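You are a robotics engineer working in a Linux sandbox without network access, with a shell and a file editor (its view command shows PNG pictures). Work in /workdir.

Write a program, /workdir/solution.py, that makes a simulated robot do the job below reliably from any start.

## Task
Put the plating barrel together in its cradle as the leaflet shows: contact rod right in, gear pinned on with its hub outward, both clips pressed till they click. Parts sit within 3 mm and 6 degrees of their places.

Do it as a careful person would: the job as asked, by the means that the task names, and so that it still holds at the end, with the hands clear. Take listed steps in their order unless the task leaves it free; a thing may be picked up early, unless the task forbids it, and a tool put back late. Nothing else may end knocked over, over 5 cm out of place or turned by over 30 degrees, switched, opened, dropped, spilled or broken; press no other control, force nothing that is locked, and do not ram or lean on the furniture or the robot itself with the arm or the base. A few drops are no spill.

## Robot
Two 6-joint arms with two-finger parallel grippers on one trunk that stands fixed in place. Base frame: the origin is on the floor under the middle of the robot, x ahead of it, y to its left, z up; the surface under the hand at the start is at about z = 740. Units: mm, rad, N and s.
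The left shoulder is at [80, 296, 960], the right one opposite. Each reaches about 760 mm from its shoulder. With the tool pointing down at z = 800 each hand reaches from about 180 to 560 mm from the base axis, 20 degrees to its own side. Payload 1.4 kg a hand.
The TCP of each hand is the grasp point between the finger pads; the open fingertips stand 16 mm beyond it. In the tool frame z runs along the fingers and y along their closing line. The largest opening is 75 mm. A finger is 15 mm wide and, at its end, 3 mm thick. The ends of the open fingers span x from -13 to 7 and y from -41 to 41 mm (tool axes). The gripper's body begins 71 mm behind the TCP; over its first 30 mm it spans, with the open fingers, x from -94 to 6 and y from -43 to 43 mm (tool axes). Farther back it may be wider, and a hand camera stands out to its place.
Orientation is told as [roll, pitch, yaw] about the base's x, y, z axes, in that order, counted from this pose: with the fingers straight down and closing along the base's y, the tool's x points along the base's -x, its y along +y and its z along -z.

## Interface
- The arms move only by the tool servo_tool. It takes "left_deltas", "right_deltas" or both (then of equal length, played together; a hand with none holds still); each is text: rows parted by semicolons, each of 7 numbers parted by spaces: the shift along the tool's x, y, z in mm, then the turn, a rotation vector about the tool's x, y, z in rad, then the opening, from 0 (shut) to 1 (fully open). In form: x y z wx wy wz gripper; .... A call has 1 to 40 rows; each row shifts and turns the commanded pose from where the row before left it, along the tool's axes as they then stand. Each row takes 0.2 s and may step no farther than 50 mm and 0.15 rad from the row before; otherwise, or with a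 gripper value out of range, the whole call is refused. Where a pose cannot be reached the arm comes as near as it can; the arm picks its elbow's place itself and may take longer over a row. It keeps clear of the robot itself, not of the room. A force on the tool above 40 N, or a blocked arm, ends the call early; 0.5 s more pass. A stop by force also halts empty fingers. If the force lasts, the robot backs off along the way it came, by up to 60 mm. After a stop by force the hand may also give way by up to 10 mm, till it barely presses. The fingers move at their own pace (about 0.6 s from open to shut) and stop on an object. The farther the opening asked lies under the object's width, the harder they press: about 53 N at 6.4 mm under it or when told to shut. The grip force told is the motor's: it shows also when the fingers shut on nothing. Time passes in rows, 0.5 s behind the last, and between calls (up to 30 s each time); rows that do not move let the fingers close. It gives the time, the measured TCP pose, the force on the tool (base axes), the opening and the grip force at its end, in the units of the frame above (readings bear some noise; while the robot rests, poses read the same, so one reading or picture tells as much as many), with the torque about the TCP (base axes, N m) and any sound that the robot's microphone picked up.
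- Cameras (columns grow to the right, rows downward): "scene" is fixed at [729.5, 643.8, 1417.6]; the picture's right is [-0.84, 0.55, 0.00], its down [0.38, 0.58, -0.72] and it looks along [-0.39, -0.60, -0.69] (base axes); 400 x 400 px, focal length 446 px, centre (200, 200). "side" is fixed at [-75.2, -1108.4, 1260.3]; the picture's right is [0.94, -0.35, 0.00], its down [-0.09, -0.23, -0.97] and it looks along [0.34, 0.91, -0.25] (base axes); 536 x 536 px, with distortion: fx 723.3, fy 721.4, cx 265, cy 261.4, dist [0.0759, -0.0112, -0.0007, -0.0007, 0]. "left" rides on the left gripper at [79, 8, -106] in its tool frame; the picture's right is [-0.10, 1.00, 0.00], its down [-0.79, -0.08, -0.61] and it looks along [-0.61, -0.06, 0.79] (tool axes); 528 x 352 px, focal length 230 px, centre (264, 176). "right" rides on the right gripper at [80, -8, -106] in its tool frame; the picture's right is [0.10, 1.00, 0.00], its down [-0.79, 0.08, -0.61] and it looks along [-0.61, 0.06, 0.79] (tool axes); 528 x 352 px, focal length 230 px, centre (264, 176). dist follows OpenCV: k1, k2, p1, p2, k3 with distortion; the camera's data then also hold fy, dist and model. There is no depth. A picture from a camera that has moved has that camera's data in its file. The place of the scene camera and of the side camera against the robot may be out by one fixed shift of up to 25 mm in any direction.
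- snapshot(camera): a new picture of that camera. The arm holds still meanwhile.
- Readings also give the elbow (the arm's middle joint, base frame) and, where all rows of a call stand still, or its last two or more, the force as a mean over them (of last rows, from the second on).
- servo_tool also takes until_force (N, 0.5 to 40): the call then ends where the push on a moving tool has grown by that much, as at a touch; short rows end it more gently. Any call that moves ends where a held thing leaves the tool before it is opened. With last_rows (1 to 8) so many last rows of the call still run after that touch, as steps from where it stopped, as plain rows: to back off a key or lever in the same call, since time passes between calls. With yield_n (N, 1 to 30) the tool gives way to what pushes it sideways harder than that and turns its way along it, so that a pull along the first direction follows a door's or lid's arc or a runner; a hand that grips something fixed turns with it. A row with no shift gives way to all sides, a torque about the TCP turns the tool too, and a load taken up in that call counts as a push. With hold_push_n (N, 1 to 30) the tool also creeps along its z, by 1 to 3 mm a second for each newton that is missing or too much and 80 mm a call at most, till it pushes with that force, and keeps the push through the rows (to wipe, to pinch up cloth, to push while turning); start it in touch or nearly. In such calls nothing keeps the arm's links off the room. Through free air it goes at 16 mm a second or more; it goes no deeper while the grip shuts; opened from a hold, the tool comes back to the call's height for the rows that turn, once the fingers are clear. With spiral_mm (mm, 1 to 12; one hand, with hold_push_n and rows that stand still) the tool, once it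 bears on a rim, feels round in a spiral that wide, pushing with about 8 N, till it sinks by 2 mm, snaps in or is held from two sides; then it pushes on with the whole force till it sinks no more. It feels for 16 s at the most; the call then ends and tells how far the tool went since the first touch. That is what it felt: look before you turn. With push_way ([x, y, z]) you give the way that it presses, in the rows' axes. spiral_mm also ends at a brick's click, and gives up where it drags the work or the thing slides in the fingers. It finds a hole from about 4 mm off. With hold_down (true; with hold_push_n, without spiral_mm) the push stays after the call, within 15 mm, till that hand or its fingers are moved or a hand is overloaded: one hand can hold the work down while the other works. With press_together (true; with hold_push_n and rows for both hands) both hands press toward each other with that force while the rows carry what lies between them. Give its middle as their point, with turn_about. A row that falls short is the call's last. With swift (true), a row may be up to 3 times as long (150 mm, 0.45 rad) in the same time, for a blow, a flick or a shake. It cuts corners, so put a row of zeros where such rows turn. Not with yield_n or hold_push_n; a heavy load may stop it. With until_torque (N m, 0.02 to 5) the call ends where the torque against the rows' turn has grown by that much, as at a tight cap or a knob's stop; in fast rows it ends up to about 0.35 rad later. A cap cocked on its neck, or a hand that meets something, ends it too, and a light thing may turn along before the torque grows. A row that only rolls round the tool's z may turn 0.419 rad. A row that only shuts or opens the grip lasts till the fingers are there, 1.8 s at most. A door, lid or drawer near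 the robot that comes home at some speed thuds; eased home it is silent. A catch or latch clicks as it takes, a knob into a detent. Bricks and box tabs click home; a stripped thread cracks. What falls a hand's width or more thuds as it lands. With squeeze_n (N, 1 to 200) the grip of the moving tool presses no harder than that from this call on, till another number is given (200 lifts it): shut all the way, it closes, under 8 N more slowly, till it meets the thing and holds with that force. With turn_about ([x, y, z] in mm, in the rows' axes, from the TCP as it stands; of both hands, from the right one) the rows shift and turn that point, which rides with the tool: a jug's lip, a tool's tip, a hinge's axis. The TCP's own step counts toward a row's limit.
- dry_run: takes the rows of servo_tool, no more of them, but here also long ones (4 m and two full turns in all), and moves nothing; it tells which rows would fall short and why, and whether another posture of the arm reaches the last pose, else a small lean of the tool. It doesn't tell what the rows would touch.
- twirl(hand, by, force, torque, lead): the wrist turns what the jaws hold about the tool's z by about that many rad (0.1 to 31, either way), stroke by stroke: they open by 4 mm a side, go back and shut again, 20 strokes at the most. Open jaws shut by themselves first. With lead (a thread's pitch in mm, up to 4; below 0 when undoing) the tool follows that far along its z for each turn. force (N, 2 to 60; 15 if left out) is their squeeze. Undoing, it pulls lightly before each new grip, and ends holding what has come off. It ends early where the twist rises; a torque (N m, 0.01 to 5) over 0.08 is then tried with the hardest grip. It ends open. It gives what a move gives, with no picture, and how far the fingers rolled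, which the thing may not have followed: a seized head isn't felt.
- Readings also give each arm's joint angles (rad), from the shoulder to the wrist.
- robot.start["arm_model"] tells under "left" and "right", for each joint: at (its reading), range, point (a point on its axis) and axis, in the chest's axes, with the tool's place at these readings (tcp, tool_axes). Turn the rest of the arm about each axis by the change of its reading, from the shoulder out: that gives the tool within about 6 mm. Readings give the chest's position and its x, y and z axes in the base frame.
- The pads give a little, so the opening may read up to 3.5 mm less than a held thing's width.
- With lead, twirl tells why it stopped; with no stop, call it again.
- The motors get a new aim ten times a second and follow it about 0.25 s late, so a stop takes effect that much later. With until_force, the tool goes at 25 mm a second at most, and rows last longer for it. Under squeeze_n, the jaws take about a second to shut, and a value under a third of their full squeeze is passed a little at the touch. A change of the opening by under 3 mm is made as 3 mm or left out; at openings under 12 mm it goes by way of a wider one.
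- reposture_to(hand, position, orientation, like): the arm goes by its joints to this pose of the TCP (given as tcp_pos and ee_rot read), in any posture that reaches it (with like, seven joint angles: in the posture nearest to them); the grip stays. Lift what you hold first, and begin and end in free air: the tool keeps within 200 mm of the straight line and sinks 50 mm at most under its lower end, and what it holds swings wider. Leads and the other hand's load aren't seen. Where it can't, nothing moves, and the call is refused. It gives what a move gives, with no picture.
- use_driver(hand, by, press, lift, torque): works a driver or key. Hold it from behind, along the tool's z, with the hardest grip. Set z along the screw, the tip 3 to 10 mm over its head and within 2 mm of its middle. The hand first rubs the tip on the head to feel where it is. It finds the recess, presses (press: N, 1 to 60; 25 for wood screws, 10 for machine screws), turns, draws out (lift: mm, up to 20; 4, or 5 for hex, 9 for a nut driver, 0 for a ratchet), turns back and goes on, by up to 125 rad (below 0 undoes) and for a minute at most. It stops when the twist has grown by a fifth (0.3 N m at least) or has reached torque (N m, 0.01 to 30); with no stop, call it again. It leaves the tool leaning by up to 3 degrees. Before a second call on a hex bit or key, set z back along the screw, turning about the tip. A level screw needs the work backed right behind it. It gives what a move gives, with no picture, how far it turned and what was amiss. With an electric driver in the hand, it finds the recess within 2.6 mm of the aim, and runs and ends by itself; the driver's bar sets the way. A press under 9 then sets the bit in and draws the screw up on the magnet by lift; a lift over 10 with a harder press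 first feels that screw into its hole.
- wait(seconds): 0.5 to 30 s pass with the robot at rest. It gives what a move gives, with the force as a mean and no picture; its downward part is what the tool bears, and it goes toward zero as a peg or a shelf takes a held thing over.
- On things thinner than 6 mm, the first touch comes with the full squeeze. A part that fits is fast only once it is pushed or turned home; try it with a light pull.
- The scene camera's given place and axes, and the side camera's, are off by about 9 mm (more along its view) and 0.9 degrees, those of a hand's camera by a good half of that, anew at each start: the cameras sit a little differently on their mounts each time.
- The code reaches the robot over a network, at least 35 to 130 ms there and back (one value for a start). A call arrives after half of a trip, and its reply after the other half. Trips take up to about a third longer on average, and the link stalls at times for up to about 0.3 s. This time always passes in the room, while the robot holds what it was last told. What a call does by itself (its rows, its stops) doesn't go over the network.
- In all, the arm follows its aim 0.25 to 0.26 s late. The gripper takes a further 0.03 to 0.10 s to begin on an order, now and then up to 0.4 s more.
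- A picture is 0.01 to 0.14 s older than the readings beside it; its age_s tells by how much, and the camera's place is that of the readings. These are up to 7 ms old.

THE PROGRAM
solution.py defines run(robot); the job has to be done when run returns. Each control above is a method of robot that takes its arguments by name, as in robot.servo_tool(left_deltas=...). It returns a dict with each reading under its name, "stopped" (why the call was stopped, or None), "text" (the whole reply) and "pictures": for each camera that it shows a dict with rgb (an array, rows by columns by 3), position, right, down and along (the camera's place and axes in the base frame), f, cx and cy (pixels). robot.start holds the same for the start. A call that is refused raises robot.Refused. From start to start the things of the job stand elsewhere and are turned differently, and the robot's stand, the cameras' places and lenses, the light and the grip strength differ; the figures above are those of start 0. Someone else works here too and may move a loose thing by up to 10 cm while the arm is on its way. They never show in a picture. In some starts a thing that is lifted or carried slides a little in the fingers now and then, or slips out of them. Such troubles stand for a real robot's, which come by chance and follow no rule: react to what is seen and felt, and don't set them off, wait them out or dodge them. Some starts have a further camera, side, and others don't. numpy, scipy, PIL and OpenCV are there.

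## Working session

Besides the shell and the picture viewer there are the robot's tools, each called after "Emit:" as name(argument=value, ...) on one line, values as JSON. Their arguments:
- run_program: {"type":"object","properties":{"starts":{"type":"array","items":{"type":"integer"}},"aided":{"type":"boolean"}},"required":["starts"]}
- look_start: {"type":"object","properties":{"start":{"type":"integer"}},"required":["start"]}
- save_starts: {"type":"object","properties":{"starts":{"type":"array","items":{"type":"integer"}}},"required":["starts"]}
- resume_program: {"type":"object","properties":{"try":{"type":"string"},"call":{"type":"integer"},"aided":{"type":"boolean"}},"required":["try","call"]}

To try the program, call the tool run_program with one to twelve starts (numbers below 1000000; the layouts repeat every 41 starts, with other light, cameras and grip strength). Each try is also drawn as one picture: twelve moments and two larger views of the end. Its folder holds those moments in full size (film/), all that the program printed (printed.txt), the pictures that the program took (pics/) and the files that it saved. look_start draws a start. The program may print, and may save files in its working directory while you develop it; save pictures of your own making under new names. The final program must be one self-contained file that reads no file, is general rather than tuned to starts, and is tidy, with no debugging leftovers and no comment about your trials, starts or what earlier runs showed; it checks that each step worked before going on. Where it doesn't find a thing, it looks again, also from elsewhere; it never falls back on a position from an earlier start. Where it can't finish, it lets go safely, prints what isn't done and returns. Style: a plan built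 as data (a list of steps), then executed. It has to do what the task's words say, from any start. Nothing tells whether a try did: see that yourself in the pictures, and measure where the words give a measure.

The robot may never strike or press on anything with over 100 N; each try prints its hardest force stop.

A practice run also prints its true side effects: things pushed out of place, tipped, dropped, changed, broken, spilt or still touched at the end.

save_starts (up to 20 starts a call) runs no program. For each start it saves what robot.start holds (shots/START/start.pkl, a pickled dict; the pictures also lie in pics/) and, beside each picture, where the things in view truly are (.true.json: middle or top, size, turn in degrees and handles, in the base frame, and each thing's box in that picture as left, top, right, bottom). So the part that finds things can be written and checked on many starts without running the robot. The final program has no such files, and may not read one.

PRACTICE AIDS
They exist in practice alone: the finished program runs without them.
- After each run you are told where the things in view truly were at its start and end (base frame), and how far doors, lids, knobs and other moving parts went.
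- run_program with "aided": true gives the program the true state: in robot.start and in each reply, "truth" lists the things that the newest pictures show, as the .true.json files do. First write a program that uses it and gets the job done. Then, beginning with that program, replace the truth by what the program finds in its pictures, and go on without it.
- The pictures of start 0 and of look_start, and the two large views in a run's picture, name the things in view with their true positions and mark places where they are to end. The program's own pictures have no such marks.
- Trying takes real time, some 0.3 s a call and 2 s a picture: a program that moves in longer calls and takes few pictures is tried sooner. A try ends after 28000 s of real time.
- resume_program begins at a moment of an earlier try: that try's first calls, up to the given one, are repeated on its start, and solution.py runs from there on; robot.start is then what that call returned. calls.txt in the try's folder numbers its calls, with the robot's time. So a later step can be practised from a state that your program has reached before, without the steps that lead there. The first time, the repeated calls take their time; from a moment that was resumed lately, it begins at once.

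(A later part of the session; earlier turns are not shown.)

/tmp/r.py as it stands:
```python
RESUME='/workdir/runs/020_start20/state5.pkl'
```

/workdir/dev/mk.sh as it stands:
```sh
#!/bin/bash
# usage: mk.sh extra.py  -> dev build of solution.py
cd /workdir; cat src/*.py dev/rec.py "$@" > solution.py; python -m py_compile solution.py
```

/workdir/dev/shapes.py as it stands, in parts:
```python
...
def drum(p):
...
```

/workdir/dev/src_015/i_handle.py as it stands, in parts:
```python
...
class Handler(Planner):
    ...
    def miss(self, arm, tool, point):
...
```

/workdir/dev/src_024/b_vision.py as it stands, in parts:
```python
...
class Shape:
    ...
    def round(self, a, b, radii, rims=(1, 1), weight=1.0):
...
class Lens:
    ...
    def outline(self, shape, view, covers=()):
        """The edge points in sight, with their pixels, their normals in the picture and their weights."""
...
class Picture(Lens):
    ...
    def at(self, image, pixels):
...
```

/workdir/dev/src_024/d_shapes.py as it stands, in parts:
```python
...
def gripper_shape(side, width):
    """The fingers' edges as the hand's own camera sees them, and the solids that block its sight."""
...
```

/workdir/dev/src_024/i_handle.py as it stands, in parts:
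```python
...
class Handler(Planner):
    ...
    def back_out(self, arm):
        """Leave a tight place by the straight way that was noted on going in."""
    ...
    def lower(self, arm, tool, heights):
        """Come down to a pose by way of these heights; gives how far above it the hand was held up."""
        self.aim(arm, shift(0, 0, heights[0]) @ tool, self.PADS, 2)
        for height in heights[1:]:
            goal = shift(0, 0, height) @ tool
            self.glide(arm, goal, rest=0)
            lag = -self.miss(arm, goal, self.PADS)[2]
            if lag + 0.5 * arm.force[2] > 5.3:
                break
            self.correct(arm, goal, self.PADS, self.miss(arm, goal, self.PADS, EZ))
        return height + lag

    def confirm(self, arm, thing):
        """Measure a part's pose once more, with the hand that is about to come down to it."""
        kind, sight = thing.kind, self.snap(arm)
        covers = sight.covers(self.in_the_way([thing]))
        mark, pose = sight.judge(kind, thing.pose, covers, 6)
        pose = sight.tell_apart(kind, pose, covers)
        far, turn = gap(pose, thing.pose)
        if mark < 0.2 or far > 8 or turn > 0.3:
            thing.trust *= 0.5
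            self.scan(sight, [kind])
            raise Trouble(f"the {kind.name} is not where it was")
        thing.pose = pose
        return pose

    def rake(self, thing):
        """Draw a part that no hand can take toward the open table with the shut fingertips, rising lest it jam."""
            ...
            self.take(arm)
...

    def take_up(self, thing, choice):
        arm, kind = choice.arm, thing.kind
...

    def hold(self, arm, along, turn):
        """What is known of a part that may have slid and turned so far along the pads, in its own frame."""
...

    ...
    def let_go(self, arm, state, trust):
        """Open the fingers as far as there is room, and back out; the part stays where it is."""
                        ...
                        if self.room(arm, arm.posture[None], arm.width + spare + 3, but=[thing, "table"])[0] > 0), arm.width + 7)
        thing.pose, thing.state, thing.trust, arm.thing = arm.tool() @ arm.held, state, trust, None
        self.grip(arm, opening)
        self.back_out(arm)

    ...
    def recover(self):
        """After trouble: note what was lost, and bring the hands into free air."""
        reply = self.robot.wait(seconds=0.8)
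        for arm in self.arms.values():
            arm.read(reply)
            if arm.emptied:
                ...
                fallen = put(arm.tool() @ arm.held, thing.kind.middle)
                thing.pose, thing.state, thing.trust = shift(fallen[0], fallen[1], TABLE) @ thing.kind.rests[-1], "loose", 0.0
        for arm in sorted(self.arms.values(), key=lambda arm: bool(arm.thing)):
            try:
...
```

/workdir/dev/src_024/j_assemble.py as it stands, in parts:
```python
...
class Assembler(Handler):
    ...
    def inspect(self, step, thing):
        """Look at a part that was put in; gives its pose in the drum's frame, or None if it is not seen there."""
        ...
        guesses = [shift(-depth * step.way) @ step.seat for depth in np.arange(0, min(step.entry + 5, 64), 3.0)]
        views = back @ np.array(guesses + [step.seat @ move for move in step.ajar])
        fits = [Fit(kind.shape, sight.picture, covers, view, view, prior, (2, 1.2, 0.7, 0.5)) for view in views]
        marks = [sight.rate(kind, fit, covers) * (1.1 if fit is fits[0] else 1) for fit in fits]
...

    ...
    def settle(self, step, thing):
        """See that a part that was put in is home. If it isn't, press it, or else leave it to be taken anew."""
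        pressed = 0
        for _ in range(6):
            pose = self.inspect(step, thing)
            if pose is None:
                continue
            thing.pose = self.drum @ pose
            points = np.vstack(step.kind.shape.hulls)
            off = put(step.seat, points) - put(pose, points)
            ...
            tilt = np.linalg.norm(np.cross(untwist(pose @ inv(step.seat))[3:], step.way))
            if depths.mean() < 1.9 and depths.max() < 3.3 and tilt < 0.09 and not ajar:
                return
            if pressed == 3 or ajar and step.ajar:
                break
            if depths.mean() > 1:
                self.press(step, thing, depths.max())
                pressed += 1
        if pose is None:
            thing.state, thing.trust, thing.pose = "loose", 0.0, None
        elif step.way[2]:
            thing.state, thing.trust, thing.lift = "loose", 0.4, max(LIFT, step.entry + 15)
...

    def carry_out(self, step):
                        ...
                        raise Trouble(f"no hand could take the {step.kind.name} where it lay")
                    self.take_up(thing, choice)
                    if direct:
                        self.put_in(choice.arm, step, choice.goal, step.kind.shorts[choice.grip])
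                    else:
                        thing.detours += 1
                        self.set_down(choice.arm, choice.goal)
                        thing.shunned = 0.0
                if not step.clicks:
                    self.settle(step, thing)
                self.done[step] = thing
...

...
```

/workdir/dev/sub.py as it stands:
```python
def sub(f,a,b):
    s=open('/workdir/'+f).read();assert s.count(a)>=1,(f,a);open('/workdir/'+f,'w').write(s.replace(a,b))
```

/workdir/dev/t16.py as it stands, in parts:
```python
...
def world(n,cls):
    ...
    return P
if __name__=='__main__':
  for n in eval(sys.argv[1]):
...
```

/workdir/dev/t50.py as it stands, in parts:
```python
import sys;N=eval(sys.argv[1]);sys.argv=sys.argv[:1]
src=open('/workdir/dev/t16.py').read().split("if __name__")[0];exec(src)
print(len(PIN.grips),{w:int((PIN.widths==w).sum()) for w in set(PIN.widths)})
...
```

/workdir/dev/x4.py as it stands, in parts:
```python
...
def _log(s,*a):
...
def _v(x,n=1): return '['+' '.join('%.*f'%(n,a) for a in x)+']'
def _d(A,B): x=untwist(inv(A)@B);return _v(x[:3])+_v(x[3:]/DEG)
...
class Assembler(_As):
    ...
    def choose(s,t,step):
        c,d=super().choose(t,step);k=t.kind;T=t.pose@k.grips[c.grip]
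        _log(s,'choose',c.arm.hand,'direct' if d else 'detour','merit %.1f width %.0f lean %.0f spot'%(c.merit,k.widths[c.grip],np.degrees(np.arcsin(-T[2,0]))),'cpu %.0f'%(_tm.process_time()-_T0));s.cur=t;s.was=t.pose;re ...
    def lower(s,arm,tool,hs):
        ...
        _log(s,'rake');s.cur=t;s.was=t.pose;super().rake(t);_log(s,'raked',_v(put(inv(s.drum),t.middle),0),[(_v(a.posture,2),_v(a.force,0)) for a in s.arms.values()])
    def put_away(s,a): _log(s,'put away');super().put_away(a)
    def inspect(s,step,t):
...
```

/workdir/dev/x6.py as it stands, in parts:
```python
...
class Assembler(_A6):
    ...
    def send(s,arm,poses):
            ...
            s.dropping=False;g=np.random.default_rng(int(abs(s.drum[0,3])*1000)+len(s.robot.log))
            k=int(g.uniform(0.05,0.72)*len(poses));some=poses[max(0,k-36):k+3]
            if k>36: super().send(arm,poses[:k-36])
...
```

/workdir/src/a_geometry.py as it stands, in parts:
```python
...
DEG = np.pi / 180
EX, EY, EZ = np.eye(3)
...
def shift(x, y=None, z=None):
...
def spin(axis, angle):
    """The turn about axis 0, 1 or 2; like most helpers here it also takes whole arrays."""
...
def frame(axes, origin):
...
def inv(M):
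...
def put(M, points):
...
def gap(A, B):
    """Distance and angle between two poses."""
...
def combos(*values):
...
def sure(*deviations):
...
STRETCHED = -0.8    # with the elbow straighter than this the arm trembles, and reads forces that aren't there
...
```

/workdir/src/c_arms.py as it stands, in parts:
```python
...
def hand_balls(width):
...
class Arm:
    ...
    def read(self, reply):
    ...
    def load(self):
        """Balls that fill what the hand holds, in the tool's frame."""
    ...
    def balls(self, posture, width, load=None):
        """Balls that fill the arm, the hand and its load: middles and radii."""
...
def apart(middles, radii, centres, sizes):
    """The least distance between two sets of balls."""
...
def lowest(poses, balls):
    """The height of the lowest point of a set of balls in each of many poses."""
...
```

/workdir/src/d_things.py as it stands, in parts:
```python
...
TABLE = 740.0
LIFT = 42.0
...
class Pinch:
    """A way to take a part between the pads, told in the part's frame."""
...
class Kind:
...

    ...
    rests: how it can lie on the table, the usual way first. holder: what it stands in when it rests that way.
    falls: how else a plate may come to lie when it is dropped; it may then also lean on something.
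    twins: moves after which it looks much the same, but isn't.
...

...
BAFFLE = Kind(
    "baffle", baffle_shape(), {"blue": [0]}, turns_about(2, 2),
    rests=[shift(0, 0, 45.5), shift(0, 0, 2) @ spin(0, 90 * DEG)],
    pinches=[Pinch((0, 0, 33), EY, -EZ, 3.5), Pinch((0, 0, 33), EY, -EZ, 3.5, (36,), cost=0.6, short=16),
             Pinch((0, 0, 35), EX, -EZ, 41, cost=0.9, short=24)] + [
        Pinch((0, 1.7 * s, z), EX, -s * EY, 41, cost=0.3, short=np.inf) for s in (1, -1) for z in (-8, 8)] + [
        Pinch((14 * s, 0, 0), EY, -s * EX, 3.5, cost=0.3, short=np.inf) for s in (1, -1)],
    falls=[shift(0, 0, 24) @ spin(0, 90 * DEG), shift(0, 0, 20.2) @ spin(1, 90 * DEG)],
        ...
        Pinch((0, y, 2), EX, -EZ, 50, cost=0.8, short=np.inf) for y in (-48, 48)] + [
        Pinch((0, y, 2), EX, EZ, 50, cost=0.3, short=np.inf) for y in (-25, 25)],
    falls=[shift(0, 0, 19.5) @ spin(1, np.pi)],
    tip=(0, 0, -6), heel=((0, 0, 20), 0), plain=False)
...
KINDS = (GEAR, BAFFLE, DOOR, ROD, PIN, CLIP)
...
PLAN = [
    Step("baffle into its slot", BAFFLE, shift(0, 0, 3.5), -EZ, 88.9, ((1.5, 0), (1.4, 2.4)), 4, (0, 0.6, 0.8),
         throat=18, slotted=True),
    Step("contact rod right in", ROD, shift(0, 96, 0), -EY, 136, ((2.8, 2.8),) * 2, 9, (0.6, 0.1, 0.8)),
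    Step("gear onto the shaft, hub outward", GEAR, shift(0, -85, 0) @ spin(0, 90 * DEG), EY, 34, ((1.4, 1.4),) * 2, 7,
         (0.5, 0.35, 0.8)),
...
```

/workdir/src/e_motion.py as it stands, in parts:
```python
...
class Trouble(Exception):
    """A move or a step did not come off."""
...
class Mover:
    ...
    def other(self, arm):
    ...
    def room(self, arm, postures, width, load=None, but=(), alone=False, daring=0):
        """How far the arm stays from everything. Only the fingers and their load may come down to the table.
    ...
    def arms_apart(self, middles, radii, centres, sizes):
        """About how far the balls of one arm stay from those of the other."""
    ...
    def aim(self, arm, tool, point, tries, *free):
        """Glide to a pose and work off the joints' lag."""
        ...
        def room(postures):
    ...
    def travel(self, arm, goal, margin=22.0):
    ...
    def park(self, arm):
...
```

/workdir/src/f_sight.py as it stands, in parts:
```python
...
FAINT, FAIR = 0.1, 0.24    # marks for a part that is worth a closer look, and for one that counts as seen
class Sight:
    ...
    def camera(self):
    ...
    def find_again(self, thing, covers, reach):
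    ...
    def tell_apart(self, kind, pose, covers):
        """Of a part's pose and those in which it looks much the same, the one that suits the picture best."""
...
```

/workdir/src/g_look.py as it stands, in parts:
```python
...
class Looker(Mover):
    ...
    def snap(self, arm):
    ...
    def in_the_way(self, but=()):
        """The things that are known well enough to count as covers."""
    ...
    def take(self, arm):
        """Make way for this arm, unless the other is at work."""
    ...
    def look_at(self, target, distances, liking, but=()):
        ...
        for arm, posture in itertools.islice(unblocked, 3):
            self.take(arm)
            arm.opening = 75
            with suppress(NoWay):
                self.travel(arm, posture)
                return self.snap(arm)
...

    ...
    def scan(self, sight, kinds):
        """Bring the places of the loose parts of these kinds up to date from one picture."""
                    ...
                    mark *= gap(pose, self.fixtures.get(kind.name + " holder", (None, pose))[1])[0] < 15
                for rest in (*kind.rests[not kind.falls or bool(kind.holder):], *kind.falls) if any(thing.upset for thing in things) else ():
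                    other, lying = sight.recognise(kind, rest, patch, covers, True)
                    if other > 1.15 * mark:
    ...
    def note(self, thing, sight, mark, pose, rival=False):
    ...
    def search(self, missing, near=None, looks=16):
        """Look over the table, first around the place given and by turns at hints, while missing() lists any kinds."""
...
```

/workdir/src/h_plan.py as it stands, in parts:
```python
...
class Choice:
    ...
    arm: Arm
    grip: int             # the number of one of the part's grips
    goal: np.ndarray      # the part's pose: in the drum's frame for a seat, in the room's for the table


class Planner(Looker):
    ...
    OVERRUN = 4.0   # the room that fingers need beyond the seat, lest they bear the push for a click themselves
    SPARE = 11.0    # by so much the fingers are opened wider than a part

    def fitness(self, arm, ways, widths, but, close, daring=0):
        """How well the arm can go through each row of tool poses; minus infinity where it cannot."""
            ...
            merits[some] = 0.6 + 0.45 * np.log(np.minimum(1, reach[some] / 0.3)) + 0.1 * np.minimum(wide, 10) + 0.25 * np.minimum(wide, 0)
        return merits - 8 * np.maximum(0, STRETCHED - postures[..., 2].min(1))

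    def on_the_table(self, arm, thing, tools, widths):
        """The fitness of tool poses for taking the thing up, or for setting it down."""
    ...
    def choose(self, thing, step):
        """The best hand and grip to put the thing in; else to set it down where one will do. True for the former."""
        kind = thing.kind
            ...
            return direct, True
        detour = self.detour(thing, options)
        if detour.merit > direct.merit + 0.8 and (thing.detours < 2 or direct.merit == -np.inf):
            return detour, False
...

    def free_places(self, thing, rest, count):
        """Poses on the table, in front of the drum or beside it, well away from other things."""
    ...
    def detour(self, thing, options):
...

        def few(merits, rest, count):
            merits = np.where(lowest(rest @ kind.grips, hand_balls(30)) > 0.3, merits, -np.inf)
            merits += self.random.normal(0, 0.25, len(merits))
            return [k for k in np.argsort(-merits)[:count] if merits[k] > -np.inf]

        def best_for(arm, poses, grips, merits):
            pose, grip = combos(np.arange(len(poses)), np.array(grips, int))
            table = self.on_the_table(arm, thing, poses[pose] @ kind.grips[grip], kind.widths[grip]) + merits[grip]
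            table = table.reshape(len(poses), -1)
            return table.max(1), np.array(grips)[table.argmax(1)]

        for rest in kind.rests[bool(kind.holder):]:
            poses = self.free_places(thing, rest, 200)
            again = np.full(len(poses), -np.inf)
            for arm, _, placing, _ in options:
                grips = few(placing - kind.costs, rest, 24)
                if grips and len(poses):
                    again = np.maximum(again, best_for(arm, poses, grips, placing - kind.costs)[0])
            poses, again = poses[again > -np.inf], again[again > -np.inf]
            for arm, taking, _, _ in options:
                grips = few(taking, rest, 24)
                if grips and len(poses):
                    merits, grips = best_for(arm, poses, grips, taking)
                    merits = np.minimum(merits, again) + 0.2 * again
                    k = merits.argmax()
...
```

```bash
cd /workdir; export OMP_NUM_THREADS=1; cat > /tmp/e1.py <<'EOF'
exec(open('/workdir/dev/sub.py').read())
# ---- planner
f='src/h_plan.py'
sub(f,'''    grip: int             # the number of one of the part's grips
    goal: np.ndarray      # the part's pose: in the drum's frame for a seat, in the room's for the table
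''','''    grip: int               # the number of one of the part's grips
    goal: np.ndarray        # the part's pose: in the drum's frame for a seat, else in the room's
    then: "Choice" = None   # the other hand's share, if the part is passed on to it there
''')
sub(f,'''    SPARE = 11.0    # by so much the fingers are opened wider than a part
''','''    SPARE = 11.0    # by so much the fingers are opened wider than a part
    ASUNDER = 90.0  # the straight way on which the hands meet and part again
''')
sub(f,"return merits - 8 * np.maximum(0, STRETCHED - postures[..., 2].min(1))","return merits - 5 * np.maximum(0, STRETCHED + 0.15 - postures[..., 2].min(1))")
sub(f,'''        """The best hand and grip to put the thing in; else to set it down where one will do. True for the former."""''',
'''        """The best way to put the thing in; else to set it down where there will be one. True for the former."""''')
sub(f,'''        detour = self.detour(thing, options)
''','''        if thing.overturned:
            direct = max(direct, self.exchange(thing, *options), self.exchange(thing, *options[::-1]),
                         key=lambda choice: choice.merit)
        detour = self.detour(thing, options)
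''')
sub(f,'''    def free_places(self''','''    def few(self, merits, count):
        """The numbers of some good grips that are not all alike."""
        merits = merits + self.random.normal(0, 0.25, len(merits))
        best = np.argsort(-merits)[:count]
        return best[merits[best] > -np.inf]

    def exchange(self, thing, giving, receiving, count=20000):
        """A way to take the thing with one hand and to pass it to the other in the air, which can then put it in."""
        kind, draw = thing.kind, self.random.uniform
        (giver, taking, _, _), (taker, _, placing, seats) = giving, receiving
        placing, radii = placing - kind.costs, hand_balls(0)[:, 3]
        pairs = np.array(combos(self.few(taking, 20), self.few(placing, 60)))
        if pairs.size:
            hands = np.array([put(grip, hand_balls(width + self.SPARE)[:, :3]) for grip, width in zip(kind.grips, kind.widths)])
            pairs = pairs[:, apart(hands[pairs[0]], radii, hands[pairs[1]], radii) > 6]
        if not pairs.size:
            return Choice(-np.inf, None, 0, None)
        grips = self.random.choice(pairs, count, axis=1)
        poses = frame(Rotation.from_quat(self.random.normal(size=(count, 4))).as_matrix(),
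                      draw((290, -90, 920), (430, 90, 1070), (count, 3))) @ shift(-kind.middle)
        merits, bodies = np.minimum(taking[grips[0]], placing[grips[1]] + 1.5), []
        for arm, grip in zip((giver, taker), grips):
            ways = (poses @ kind.grips[grip])[:, None] @ shift(0, 0, [0, -self.ASUNDER])
            left = merits > -np.inf
            merits[left] += self.fitness(arm, ways[left], kind.widths[grip[left]] + self.SPARE, [thing], []) - 1.6
        best = np.argsort(-merits)[:200]
        for arm, grip in zip((giver, taker), grips):
            middles, radii = arm.balls(arm.reach(poses[best] @ kind.grips[grip[best]])[0], 75)
            bodies += [middles[:, radii > 15], radii[radii > 15]]
        merits[best] += 0.1 * np.minimum(0, self.arms_apart(*bodies) - 25)
        k = best[merits[best].argmax()]
        return Choice(merits[k], giver, grips[0, k], poses[k], Choice(merits[k], taker, grips[1, k], seats[grips[1, k]]))

    def free_places(self''')
sub(f,'''        def few(merits, rest, count):
            merits = np.where(lowest(rest @ kind.grips, hand_balls(30)) > 0.3, merits, -np.inf)
            merits += self.random.normal(0, 0.25, len(merits))
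            return [k for k in np.argsort(-merits)[:count] if merits[k] > -np.inf]

        def best_for(arm, poses, grips, merits):
            pose, grip = combos(np.arange(len(poses)), np.array(grips, int))
            table = self.on_the_table(arm, thing, poses[pose] @ kind.grips[grip], kind.widths[grip]) + merits[grip]
            table = table.reshape(len(poses), -1)
            return table.max(1), np.array(grips)[table.argmax(1)]

        for rest in kind.rests[bool(kind.holder):]:
            poses = self.free_places(thing, rest, 200)
            again = np.full(len(poses), -np.inf)
            for arm, _, placing, _ in options:
                grips = few(placing - kind.costs, rest, 24)
                if grips and len(poses):
                    again = np.maximum(again, best_for(arm, poses, grips, placing - kind.costs)[0])
            poses, again = poses[again > -np.inf], again[again > -np.inf]
            for arm, taking, _, _ in options:
                grips = few(taking, rest, 24)
                if grips and len(poses):
''','''        def best_for(arm, poses, grips, merits):
            pose, grip = combos(np.arange(len(poses)), grips)
            table = self.on_the_table(arm, thing, poses[pose] @ kind.grips[grip], kind.widths[grip]) + merits[grip]
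            table = table.reshape(len(poses), -1)
            return table.max(1), grips[table.argmax(1)]

        for rest in kind.rests[bool(kind.holder):]:
            poses = self.free_places(thing, rest, 200)
            again = np.full(len(poses), -np.inf)
            too_low = np.where(lowest(rest @ kind.grips, hand_balls(30)) > 0.3, 0, np.inf)
            for arm, _, placing, _ in options:
                grips = self.few(placing - kind.costs - too_low, 24)
                if len(grips) and len(poses):
                    again = np.maximum(again, best_for(arm, poses, grips, placing - kind.costs)[0])
            poses, again = poses[again > -np.inf], again[again > -np.inf]
            for arm, taking, _, _ in options:
                grips = self.few(taking - too_low, 24)
                if len(grips) and len(poses):
''')

# ---- handler
f='src/i_handle.py'
sub(f,"            if lag + 0.5 * arm.force[2] > 5.3:","            if min(lag, 4) + 0.5 * arm.force[2] > 5.3 or lag > 9:")
s=open('/workdir/'+f).read()
a=s.index('    def confirm(self');b=s.index('    def rake(self')
s=s[:a]+'''    def approach(self, arm, thing, tool, width):
        """Bring the open hand over a tool pose at a part, and measure the part's pose once more from there."""
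        kind, above = thing.kind, arm.reach(shift(0, 0, LIFT) @ tool)[0]
        self.take(arm)
        arm.opening = next((wide for wide in (75, 60, 45) if wide > width + self.SPARE
                            and self.room(arm, above[None], wide, but=[thing])[0] > 6), width + self.SPARE)
        self.travel(arm, above)
        sight = self.snap(arm)
        covers = sight.covers(self.in_the_way([thing]))
        for reach, least in ((6, 0.2), (13, FAIR)):
            mark, pose = sight.find_again(thing, covers, reach)
            pose = sight.tell_apart(kind, pose, covers)
            far, turn = gap(pose, thing.pose)
            if mark > least and far < reach + 2 and turn < 0.3:
                thing.pose = pose
                return
        thing.trust *= 0.5
        self.scan(sight, [kind])
        raise Trouble(f"the {kind.name} is not where it was")

'''+s[b:]
a=s.index('    def take_up(self');b=s.index('    def hold(self')
s=s[:a]+'''    def seize(self, thing, choice, pose):
        """Shut the fingers on a part, and tell by their width whether they have it."""
        arm, kind = choice.arm, thing.kind
        grip, width = kind.grips[choice.grip], kind.widths[choice.grip]
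        x, _, z = self.miss(arm, pose @ grip, self.PADS) @ (pose @ grip)[:3, :3]
        self.grip(arm, 0)
        thing.moved = True
        if not (max(width - 4.5, 1.5) < arm.width < width + 2.5 or np.isinf(kind.shorts[choice.grip]) and 1.2 < arm.width < width + 12):
            self.grip(arm, max(width + self.SPARE, arm.width + 6))
            raise Trouble(f"the fingers missed the {kind.name}")
        thing.state, arm.thing, arm.held, arm.gripped = "held", thing, shift(x, 0, z) @ inv(grip), arm.width

    def take_up(self, thing, choice):
        arm, kind = choice.arm, thing.kind
        grip, width = kind.grips[choice.grip], kind.widths[choice.grip]
        self.approach(arm, thing, thing.pose @ grip, width)
        sink = 3 if put(thing.pose, np.vstack(kind.shape.hulls))[:, 2].max() < TABLE + 6 else 0.8
        tool = shift(0, 0, -sink) @ thing.pose @ grip
        arm.opening, arm.way_out = width + self.SPARE, shift(0, 0, thing.lift) @ tool
        far, turn = gap(kind.grips[:, None], kind.turns @ grip)
        thing.shunned = thing.shunned + (0.4 / (1 + (far / 4) ** 2 + (turn / 0.3) ** 2)).max(1)
        if self.lower(arm, tool, (20, 13, 7, 3, 0)) > sink + 3.7:
            raise Trouble(f"the fingers met something above the {kind.name}")
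        self.seize(thing, choice, thing.pose)
        self.back_out(arm)
        thing.lift = LIFT

    def pass_on(self, thing, choice):
        """Hold the part out, and let the other hand take it."""
        giver, taker, kind = choice.arm, choice.then.arm, thing.kind
        grip, width = kind.grips[choice.then.grip], kind.widths[choice.then.grip]
        self.travel(giver, giver.reach(choice.goal @ inv(giver.held))[0])
        pose = giver.tool() @ giver.held
        taker.opening, taker.way_out = min(75, width + 2 * self.SPARE), None
        self.travel(taker, taker.reach(pose @ grip @ shift(0, 0, -self.ASUNDER))[0])
        taker.way_out = taker.tool()
        for back, reach in ((45, 14), (24, 5)):
            self.aim(taker, pose @ grip @ shift(0, 0, -back), self.PADS, 1)
            sight = self.snap(taker)
            covers = sight.covers([(gripper_shape(giver.side, giver.width), pose @ inv(giver.held))], 2.0)
            fit = sight.fit(kind.shape, pose, covers, sure(*[reach / 2] * 3, *[reach / 100] * 3), reach,
                            rate=lambda each: sight.rate(kind, each, covers))
            if sight.rate(kind, fit, covers) < 0.2:
                raise Trouble(f"the {kind.name} is not seen in the {giver.hand} hand")
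            pose = sight.camera @ fit.pose
        taker.opening = width + self.SPARE
        self.aim(taker, pose @ grip @ shift(0, 0, -18), self.PADS, 2)
        self.aim(taker, pose @ grip, self.PADS, 1)
        self.seize(thing, choice.then, pose)
        taker.way_out, giver.way_out, giver.thing = None, giver.tool() @ shift(0, 0, -self.ASUNDER), None
        self.grip(giver, giver.width + self.SPARE)
        self.back_out(giver)
        self.park(giver)

'''+s[b:]
open('/workdir/'+f,'w').write(s)
sub(f,'''            self.take(arm)
            self.travel(arm, arm.reach(ways[k, 0])[0])
            arm.way_out, start, end = shift((self.confirm(arm, thing) - was)[:3, 3]) @ ways[k]
''','''            self.approach(arm, thing, ways[k, 1], 0)
            arm.way_out, start, end = shift((thing.pose - was)[:3, 3]) @ ways[k]
''')
sub(f,'''        thing.pose, thing.state, thing.trust, arm.thing = arm.tool() @ arm.held, state, trust, None
''','''        poses = arm.tool() @ arm.held @ thing.kind.turns
        resting = (poses[:, 2, :3] @ np.array(thing.kind.rests)[:, 2, :3].T).max(1)
        thing.pose, thing.state, thing.trust, arm.thing = poses[resting.argmax()], state, trust, None
''')
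sub(f,'''        """After trouble: note what was lost, and bring the hands into free air."""''',
'''        """After trouble: note what was lost, and bring the hands into free air.

        What was lost over the drum may have dropped into its place, and counts as placed till it has been looked at.
        """''')
sub(f,'''                thing.pose, thing.state, thing.trust = shift(fallen[0], fallen[1], TABLE) @ thing.kind.rests[-1], "loose", 0.0
''','''                thing.pose, thing.trust = shift(fallen[0], fallen[1], TABLE) @ thing.kind.rests[-1], 0.0
                thing.state = "placed" if (np.abs(put(inv(self.drum), fallen)[:2]) < (40, 160)).all() else "loose"
''')

# ---- assembler
f='src/j_assemble.py'
sub(f,'''        views = back @ np.array(guesses + [step.seat @ move for move in step.ajar])
''','''        views = list(back @ np.array(guesses + [step.seat @ move for move in step.ajar]))
        if step.ajar:
            x, y, yaw = combos(np.arange(-24, 25, 2), np.arange(-36, 37, 2), np.arange(-30, 31, 2) * DEG)
            on_top = back @ shift(-step.entry * step.way) @ step.seat
            views += sight.picture.search(kind.shape, on_top, on_top @ shift(x, y, 0) @ spin(2, yaw) @ inv(on_top), covers, 2.5)
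''')
sub(f,'''        pressed = 0
        for _ in range(6):
            pose = self.inspect(step, thing)
            if pose is None:
                continue
            thing.pose = self.drum @ pose
''','''        pressed = missed = 0
        for _ in range(6):
            pose = self.inspect(step, thing)
            if pose is None:
                missed += 1
                if missed > 1 and not thing.trust:
                    break
                continue
            thing.pose, thing.trust = self.drum @ pose, 1.0
''')
sub(f,'''            if depths.mean() < 1.9 and depths.max() < 3.3 and tilt < 0.09 and not ajar:
                return
''','''            if depths.mean() < 1.9 and depths.max() < 3.3 and tilt < 0.09 and not ajar and (pressed or not step.clicks):
                return
''')
sub(f,"            if depths.mean() > 1:\n","            if depths.mean() > 1 or step.clicks:\n")
sub(f,'''            thing.state, thing.trust, thing.pose = "loose", 0.0, None
''','''            thing.state, thing.trust, thing.pose = "loose", 0.0, None if thing.trust else thing.pose
''')
sub(f,'''                    self.take_up(thing, choice)
                    if direct:
''','''                    self.take_up(thing, choice)
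                    self.clicked = False
                    if choice.then:
                        self.pass_on(thing, choice)
                        choice = choice.then
                    if direct:
''')
sub(f,"                if not step.clicks:\n                    self.settle","                if not (step.clicks and self.clicked):\n                    self.settle")
f='src/g_look.py'
sub(f,'''                for rest in (*kind.rests[not kind.falls or bool(kind.holder):], *kind.falls) if any(thing.upset for thing in things) else ():
''','''                for rest in (*kind.rests[1:], *kind.falls) if any(thing.upset for thing in things) else ():
''')
f='src/d_things.py'
sub(f,"    falls=[shift(0, 0, 19.5) @ spin(1, np.pi)],","    falls=[shift(0, 0, 6), shift(0, 0, 19.5) @ spin(1, np.pi)],")
sub(f,"    falls: how else a plate may come to lie when it is dropped; it may then also lean on something.","    falls: how else a plate may come to lie when it is dropped, level or leaning on something.")
EOF
python /tmp/e1.py; cat dev/env.py | head -20; grep -n "confirm" src/*.py dev/x4.py
```

```text
import glob,pickle,sys,time,os
for f in sorted(glob.glob('/workdir/src/*.py')): exec(compile(open(f).read(),f,'exec'))
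np.set_printoptions(suppress=True,precision=2,linewidth=200)
def draw(pic,items,sc=3,crop=None,gain=1.0):
    im=cv2.resize((255*(pic.rgb[...,::-1]/255)**(1/gain)).astype(np.uint8),None,fx=sc,fy=sc,interpolation=cv2.INTER_CUBIC)
    for U,col in items:
        for u in U: cv2.circle(im,tuple(np.round(((u+.5)*sc-.5)*16).astype(int)),12,col,-1,cv2.LINE_AA,4)
    if crop is not None: im=im[int(max(0,crop[1])*sc):int(crop[3]*sc),int(max(0,crop[0])*sc):int(crop[2]*sc)]
    return im
def tile(ims,cols,path='/workdir/v/m.png',labels=None):
    H=max(i.shape[0] for i in ims);W=max(i.shape[1] for i in ims);rows=(len(ims)+cols-1)//cols
    M=np.zeros((rows*H,cols*W,3),np.uint8)
    for k,i in enumerate(ims):
        M[k//cols*H:k//cols*H+i.shape[0],k%cols*W:k%cols*W+i.shape[1]]=i
        if labels: cv2.putText(M,str(labels[k]),(k%cols*W+3,k//cols*H+14),0,0.5,(0,255,255),1)
    cv2.imwrite(path,M)
```

```bash
cd /workdir; export OMP_NUM_THREADS=1; cat > /tmp/e2.py <<'EOF'
exec(open('/workdir/dev/sub.py').read())
f='src/i_handle.py'
sub(f,"np.isinf(kind.shorts[choice.grip]) and 1.2 < arm.width < width + 12):","np.isinf(kind.shorts[choice.grip]) and arm.width > 1.2):")
sub(f,'''            try:
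                self.back_out(arm)
                if self.other(arm).thing:
''','''            try:
                if arm.thing and self.clicked:
                    self.let_go(arm, "placed", 1.0)
                self.back_out(arm)
                if self.other(arm).thing:
''')
sub(f,'''        self.seize(thing, choice, thing.pose)
''','''        self.seize(thing, choice, thing.pose)
''')
sub(f,'''        thing.state, arm.thing, arm.held, arm.gripped = "held", thing, shift(x, 0, z) @ inv(grip), arm.width
''','''        arm.thing, arm.held, arm.gripped = thing, shift(x, 0, z) @ inv(grip), arm.width
        thing.state, self.clicked = "held", False
''')
f='src/j_assemble.py'
sub(f,"                    self.clicked = False\n","")
sub(f,"                if not (step.clicks and self.clicked):\n                    self.settle","                self.settle")
sub(f,'''        for _ in range(6):
            pose = self.inspect(step, thing)
''','''        for _ in range(6):
            if step.clicks and self.clicked:
                return
            pose = self.inspect(step, thing)
''')
sub(f,"            if pressed == 3 or ajar and step.ajar:","            if pressed == 3 or ajar and (step.ajar or step.clicks):")
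f='dev/x4.py'
sub(f,"'direct' if d else 'detour',","'exchange' if c.then else 'direct' if d else 'detour',")
sub(f,"    def put_away(s,a):","""    def pass_on(s,t,c):
        _log(s,'pass on',_v(c.goal[:3,3],0),'width %.0f'%t.kind.widths[c.then.grip]);s.watched=[]
        try: super().pass_on(t,c)
        finally:
            for g in s.watched:
                f=max(g.fits,key=lambda f:g.rate(t.kind,f,f.covers));s.robot.note(tag='pass',pic=g.n,px=g.picture.outline(f.shape,f.pose,f.covers)[1].astype(np.float32),q=f.quality,view=f.pose);_log(s,'  seen',g.n,'%.2f'%g.rate(t.kind,f,f.covers),_d(c.goal,g.camera@f.pose))
        _log(s,'passed')
    def put_away(s,a):""")
EOF
python /tmp/e2.py
cat > /tmp/h.py <<'EOF'
import pickle,glob,collections
C=collections.Counter()
for d in sorted(glob.glob('/workdir/runs/02[2-4]*/log.pkl')):
    L=pickle.load(open(d,'rb'))
    for n,kw,r in L['log']:
        if r.get('heard'): C[str(r['heard'])]+=1
print(C)
EOF
python /tmp/h.py
cat > dev/t70.py <<'EOF'
# offline: plans for overturned parts
exec(open('/workdir/dev/t16.py').read().split("if __name__")[0])
import resource
for n in eval(sys.argv[1]):
    P=world(n,Planner)
    for step,thing in list(zip(PLAN,P.things))[:6]:
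        k=step.kind;keep=thing.pose
        for rest in (*k.rests[1:],*k.falls):
            if rest[2,:3]@k.rests[0][2,:3]>0.9 or k is BAFFLE and rest[2,3]>22: continue
            thing.pose=P.free_places(thing,rest,5)[0];thing.detours=0;o='%d %s up%s at%s'%(n,k.name,rest[2,:3].round(1),put(inv(P.drum),thing.middle)[:2].round());t0=time.time()
            for _ in range(3):
                c,direct=P.choose(thing,step)
                if c.merit==-np.inf: o+=' NONE';break
                o+=' | %s w%.0f %.1f %s'%(c.arm.hand[0],k.widths[c.grip],c.merit,'exchange w%.0f'%k.widths[c.then.grip] if c.then else 'direct' if direct else 'detour')
                if direct: break
                thing.pose=c.goal;thing.detours+=1
            print(o,'%.0fs'%(time.time()-t0),resource.getrusage(0).ru_maxrss//1024,flush=True)
        thing.pose=P.drum@step.seat;thing.state='placed'
EOF
python dev/t70.py "[3,10]"
```

```text
Counter({'snap': 28, 'thud': 28})
3 baffle up[0. 1. 0.] at[  72. -132.] | r w41 -1.2 exchange w4 7s 138
3 baffle up[-1.  0.  0.] at[ -16. -126.] NONE 2s 138
3 gear up[ 0.  0. -1.] at[ -76. -289.] | r w58 0.3 exchange w26 13s 159
3 door up[-0.6  0.  -0.8] at[  40. -141.] NONE 4s 159
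3 door up[-0.  0. -1.] at[  22. -299.] | r w50 -0.2 exchange w12 10s 159
3 clip up[0. 1. 0.] at[-131. -145.] | l w57 -0.1 exchange w14 15s 159
3 clip up[ 0.  0. -1.] at[-86. 217.] | l w57 0.1 exchange w16 14s 159
10 baffle up[0. 1. 0.] at[-48. 217.] | l w41 -0.4 exchange w4 5s 159
10 baffle up[-1.  0.  0.] at[  50. -256.] NONE 1s 159
10 gear up[ 0.  0. -1.] at[-123.  213.] | l w58 0.6 exchange w26 7s 161
10 door up[-0.6  0.  -0.8] at[ -55. -297.] NONE 3s 161
10 door up[-0.  0. -1.] at[ -98. -251.] | r w50 0.3 exchange w12 10s 161
10 clip up[0. 1. 0.] at[ -67. -264.] | r w57 0.2 exchange w14 10s 161
10 clip up[ 0.  0. -1.] at[ 52. 179.] | l w57 -0.2 exchange w14 9s 161
```

```bash
cd /workdir; export OMP_NUM_THREADS=1; cat > /tmp/e3.py <<'EOF'
exec(open('/workdir/dev/sub.py').read())
f='src/d_things.py'
sub(f,'''        Pinch((0, y, 2), EX, EZ, 50, cost=0.3, short=np.inf) for y in (-25, 25)],''','''        Pinch((0, y, 2), EX, EZ, 50, cost=0.3, short=np.inf) for y in (-25, 25)] + [
        Pinch((15 * s, y, -1), EZ, -s * EX, 10.3, cost=0.3, short=np.inf) for s in (1, -1) for y in (-26, 26)],''')
sub(f,'''        Pinch((14 * s, 0, 0), EY, -s * EX, 3.5, cost=0.3, short=np.inf) for s in (1, -1)],''','''        Pinch((14 * s, 0, z), EY, -s * EX, 3.5, cost=0.3, short=np.inf) for s in (1, -1) for z in (-20, 20)],''')
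EOF
python /tmp/e3.py; python dev/t70.py "[3,10]" | grep -E "baffle|door"; python - <<'EOF'
exec(open('/workdir/dev/env.py').read())
for k in KINDS: print(k.name,len(k.grips))
print(BAFFLE.turns)
EOF
```

```text
3 baffle up[0. 1. 0.] at[  72. -132.] | r w41 -1.2 exchange w4 7s 140
3 baffle up[-1.  0.  0.] at[ -61. -269.] | r w4 0.2 exchange w4 6s 152
3 door up[-0.6  0.  -0.8] at[ 12. 185.] NONE 3s 157
3 door up[-0.  0. -1.] at[-37. 230.] | l w50 0.4 exchange w12 7s 157
10 baffle up[0. 1. 0.] at[-48. 217.] | l w41 -0.4 exchange w4 5s 157
10 baffle up[-1.  0.  0.] at[  76. -260.] NONE 1s 157
10 door up[-0.6  0.  -0.8] at[-21. 216.] | l w10 0.4 exchange w12 6s 159
10 door up[-0.  0. -1.] at[ -68. -216.] | r w50 0.4 exchange w12 10s 162
gear 3608
baffle 2786
door 3560
contact rod 694
pin 4334
clip 2074
[[[ 1. -0.  0.  0.]
  [ 0.  1.  0.  0.]
  [ 0.  0.  1.  0.]
  [ 0.  0.  0.  1.]]

 [[-1. -0.  0.  0.]
  [ 0. -1.  0.  0.]
  [ 0.  0.  1.  0.]
  [ 0.  0.  0.  1.]]]
```

```bash
cd /workdir; sed -i 's/g.uniform(0.05,0.72)/g.uniform(0.02,0.4)/' dev/x6.py; echo "DROPS=(0,2,5)" > /tmp/r.py; bash dev/mk.sh dev/x4.py dev/x6.py /tmp/r.py
```

```text
(no output)
```

Emit:
run_program(starts=[37,38,39,73,44,51], aided=true)

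```text
start 37: the program ran to its end; ended at 1161 s after 561 calls; force stops 0; side effects: none; picture: runs/026_start37/film.png
truly, at the start (base frame, mm): baffle plate middle [425.0, 130.0, 785.0], turned -90.0 degrees; contact rod middle [645.0, 174.0, 755.0], turned 90.0 degrees; drive gear middle [441.0, -243.0, 749.0], turned -40.0 degrees; lock pin middle [533.0, -188.0, 746.0], turned 86.0 degrees; barrel door middle [430.0, -32.0, 753.0], turned 100.0 degrees; door clip middle [416.0, -158.0, 755.0], turned -127.0 degrees; door clip middle [552.0, -269.0, 755.0], turned 76.0 degrees
truly, at the end (base frame, mm): baffle plate middle [545.0, -1.0, 812.0], turned 99.0 degrees; contact rod middle [546.0, 43.0, 808.0], turned -6.0 degrees; drive gear middle [544.0, -97.0, 808.0], turned 180.0 degrees; lock pin middle [543.0, -112.0, 813.0], turned -172.0 degrees; barrel door middle [545.0, -1.0, 867.0], turned 89.0 degrees; door clip middle [545.0, 45.0, 867.0], turned 89.0 degrees; door clip middle [544.0, -45.0, 867.0], turned 88.0 degrees
baffle into its slot: the baffle slipped out of the fingers
gear onto the shaft, hub outward: the gear slipped out of the fingers
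clip at the gear's end: the clip slipped out of the fingers
The barrel is put together.
t 1160 cpu 171 MB 259

start 38: the program ran to its end; ended at 1035 s after 394 calls; force stops 0; side effects: barrel baffle is still touched; picture: runs/026_start38/film.png
truly, at the start (base frame, mm): baffle plate middle [325.0, 130.0, 785.0], turned -90.0 degrees; contact rod middle [545.0, 173.0, 755.0], turned 90.0 degrees; drive gear middle [290.0, -246.0, 749.0], turned 149.0 degrees; lock pin middle [548.0, -124.0, 746.0], turned -174.0 degrees; barrel door middle [351.0, 201.0, 753.0], turned 162.0 degrees; door clip middle [473.0, -172.0, 755.0], turned -87.0 degrees; door clip middle [402.0, -240.0, 755.0], turned -144.0 degrees; barrel drum middle [445.0, -13.0, 814.0], turned -90.0 degrees
truly, at the end (base frame, mm): baffle plate middle [436.0, 0.0, 926.0], turned 0.0 degrees; contact rod middle [545.0, 173.0, 755.0], turned 90.0 degrees; drive gear middle [290.0, -246.0, 749.0], turned 149.0 degrees; lock pin middle [548.0, -124.0, 746.0], turned -174.0 degrees; barrel door middle [351.0, 201.0, 753.0], turned 162.0 degrees; door clip middle [473.0, -172.0, 755.0], turned -87.0 degrees; door clip middle [402.0, -240.0, 755.0], turned -144.0 degrees; barrel drum middle [449.0, -16.0, 820.0], turned -93.0 degrees; barrel leaflet middle [705.0, -16.0, 873.0], turned -90.0 degrees
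 place to set the baffle down
GAVE UP gave up on the gear
pin through the shaft: there is no place to set the baffle down
pin through the shaft: there is no place to set the baffle down
pin through the shaft: there is no place to set the baffle down
pin through the shaft: there is no place to set the baffle down
pin through the shaft: there is no place to set the baffle down
pin through the shaft: there is no place to set the baffle down
pin through the shaft: there is no place to set the baffle down
pin through the shaft: there is no place to set the baffle down
GAVE UP gave up on the pin
door onto the collar: there is no place to set the baffle down
door onto the collar: there is no place to set the baffle down
door onto the collar: there is no place to set the baffle down
door onto the collar: there is no place to set the baffle down
door onto the collar: there is no place to set the baffle down
door onto the collar: there is no place to set the baffle down
door onto the collar: there is no place to set the baffle down
door onto the collar: there is no place to set the baffle down
GAVE UP gave up on the door
clip at the gear's end: there is no place to set the baffle down
clip at the gear's end: there is no place to set the baffle down
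clip at the gear's end: there is no place to set the baffle down
clip at the gear's end: there is no place to set the baffle down
clip at the gear's end: there is no place to set the baffle down
clip at the gear's end: there is no place to set the baffle down
clip at the gear's end: there is no place to set the baffle down
clip at the gear's end: there is no place to set the baffle down
GAVE UP gave up on the clip
clip at the rod's end: there is no place to set the baffle down
clip at the rod's end: there is no place to set the baffle down
clip at the rod's end: there is no place to set the baffle down
clip at the rod's end: there is no place to set the baffle down
clip at the rod's end: there is no place to set the baffle down
clip at the rod's end: there is no place to set the baffle down
clip at the rod's end: there is no place to set the baffle down
clip at the rod's end: there is no place to set the baffle down
GAVE UP gave up on the clip
there is no place to set the baffle down
there is no place to set the baffle down
Not done: baffle into its slot; contact rod right in; gear onto the shaft, hub outward; pin through the shaft; door onto the collar; clip at the gear's end; clip at the rod's end
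t 1035 cpu 407 MB 280

start 39: the program ran to its end; ended at 1152 s after 541 calls; force stops 0; side effects: none; picture: runs/026_start39/film.png
truly, at the start (base frame, mm): baffle plate middle [325.0, 180.0, 785.0], turned -90.0 degrees; contact rod middle [545.0, 223.0, 755.0], turned 90.0 degrees; drive gear middle [321.0, -55.0, 749.0], turned -20.0 degrees; lock pin middle [478.0, -231.0, 746.0], turned -163.0 degrees; barrel door middle [441.0, 248.0, 753.0], turned -137.0 degrees; door clip middle [542.0, -94.0, 755.0], turned 97.0 degrees; door clip middle [562.0, -215.0, 755.0], turned 111.0 degrees; barrel drum middle [445.0, 37.0, 814.0], turned -90.0 degrees
truly, at the end (base frame, mm): baffle plate middle [444.0, 51.0, 812.0], turned 88.0 degrees; contact rod middle [444.0, 95.0, 808.0], turned -173.0 degrees; drive gear middle [445.0, -43.0, 808.0], turned -37.0 degrees; lock pin middle [445.0, -60.0, 813.0], turned 151.0 degrees; barrel door middle [444.0, 51.0, 867.0], turned 90.0 degrees; door clip middle [444.0, 96.0, 867.0], turned 90.0 degrees; door clip middle [444.0, 6.0, 867.0], turned -90.0 degrees
baffle into its slot: the baffle slipped out of the fingers
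gear onto the shaft, hub outward: the gear slipped out of the fingers
clip at the gear's end: the clip slipped out of the fingers
The barrel is put together.
t 1152 cpu 176 MB 256

start 73: the program ran to its end; ended at 917 s after 464 calls; force stops 0; side effects: none; picture: runs/026_start73/film.png
truly, at the start (base frame, mm): baffle plate middle [375.0, 180.0, 785.0], turned -90.0 degrees; contact rod middle [595.0, 224.0, 755.0], turned 90.0 degrees; drive gear middle [364.0, -153.0, 749.0], turned -12.0 degrees; lock pin middle [580.0, -240.0, 746.0], turned -41.0 degrees; barrel door middle [371.0, 55.0, 753.0], turned -112.0 degrees; door clip middle [504.0, -148.0, 755.0], turned -115.0 degrees; door clip middle [368.0, -243.0, 755.0], turned -60.0 degrees; barrel drum middle [495.0, 37.0, 814.0], turned -90.0 degrees
truly, at the end (base frame, mm): baffle plate middle [496.0, 51.0, 812.0], turned 96.0 degrees; contact rod middle [495.0, 95.0, 808.0], turned -157.0 degrees; drive gear middle [496.0, -43.0, 808.0], turned 0.0 degrees; lock pin middle [496.0, -60.0, 813.0], turned 178.0 degrees; barrel door middle [495.0, 52.0, 867.0], turned -90.0 degrees; door clip middle [496.0, 6.0, 867.0], turned -90.0 degrees; door clip middle [496.0, 96.0, 867.0], turned -90.0 degrees
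baffle into its slot: the baffle slipped out of the fingers
gear onto the shaft, hub outward: the gear slipped out of the fingers
clip at the gear's end: the clip slipped out of the fingers
The barrel is put together.
t 917 cpu 127 MB 243

start 44: the program ran to its end; ended at 971 s after 478 calls; force stops 0; side effects: none; picture: runs/026_start44/film.png
truly, at the start (base frame, mm): baffle plate middle [325.0, 230.0, 785.0], turned -90.0 degrees; contact rod middle [545.0, 273.0, 755.0], turned 90.0 degrees; drive gear middle [312.0, -6.0, 749.0], turned -126.0 degrees; lock pin middle [467.0, -185.0, 746.0], turned -62.0 degrees; barrel door middle [412.0, 318.0, 753.0], turned 158.0 degrees; door clip middle [456.0, -131.0, 755.0], turned 59.0 degrees; door clip middle [384.0, -100.0, 755.0], turned -141.0 degrees; barrel drum middle [445.0, 87.0, 814.0], turned -90.0 degrees
truly, at the end (base frame, mm): baffle plate middle [444.0, 101.0, 812.0], turned -94.0 degrees; contact rod middle [444.0, 146.0, 808.0], turned -174.0 degrees; drive gear middle [444.0, 7.0, 808.0], turned 180.0 degrees; lock pin middle [444.0, -10.0, 813.0], turned -165.0 degrees; barrel door middle [443.0, 102.0, 867.0], turned 90.0 degrees; door clip middle [444.0, 56.0, 867.0], turned 90.0 degrees; door clip middle [444.0, 146.0, 867.0], turned -90.0 degrees
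baffle into its slot: the baffle slipped out of the fingers
baffle into its slot: the baffle is not in its place
gear onto the shaft, hub outward: the gear slipped out of the fingers
clip at the gear's end: the clip slipped out of the fingers
The barrel is put together.
t 971 cpu 171 MB 246

start 51: the program ran to its end; ended at 1192 s after 562 calls; force stops 0; side effects: none; picture: runs/026_start51/film.png
truly, at the start (base frame, mm): baffle plate middle [425.0, 230.0, 785.0], turned -90.0 degrees; contact rod middle [645.0, 273.0, 755.0], turned 90.0 degrees; drive gear middle [416.0, -45.0, 749.0], turned -67.0 degrees; lock pin middle [639.0, 1.0, 746.0], turned -96.0 degrees; barrel door middle [427.0, 114.0, 753.0], turned -73.0 degrees; door clip middle [521.0, -64.0, 755.0], turned -110.0 degrees; door clip middle [554.0, -217.0, 755.0], turned -25.0 degrees; barrel drum middle [545.0, 87.0, 814.0], turned -90.0 degrees
truly, at the end (base frame, mm): baffle plate middle [545.0, 100.0, 812.0], turned 125.0 degrees; contact rod middle [546.0, 144.0, 808.0], turned -2.0 degrees; drive gear middle [544.0, 6.0, 808.0], turned -36.0 degrees; lock pin middle [544.0, -11.0, 813.0], turned -107.0 degrees; barrel door middle [545.0, 100.0, 867.0], turned -90.0 degrees; door clip middle [545.0, 145.0, 867.0], turned 90.0 degrees; door clip middle [544.0, 55.0, 867.0], turned -90.0 degrees
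baffle into its slot: the baffle slipped out of the fingers
gear onto the shaft, hub outward: the gear slipped out of the fingers
pin through the shaft: the fingers met something above the pin
pin through the shaft: the fingers met something above the pin
pin through the shaft: the fingers met something above the pin
pin through the shaft: the fingers missed the pin
clip at the gear's end: the clip slipped out of the fingers
The barrel is put together.
t 1192 cpu 180 MB 262
```

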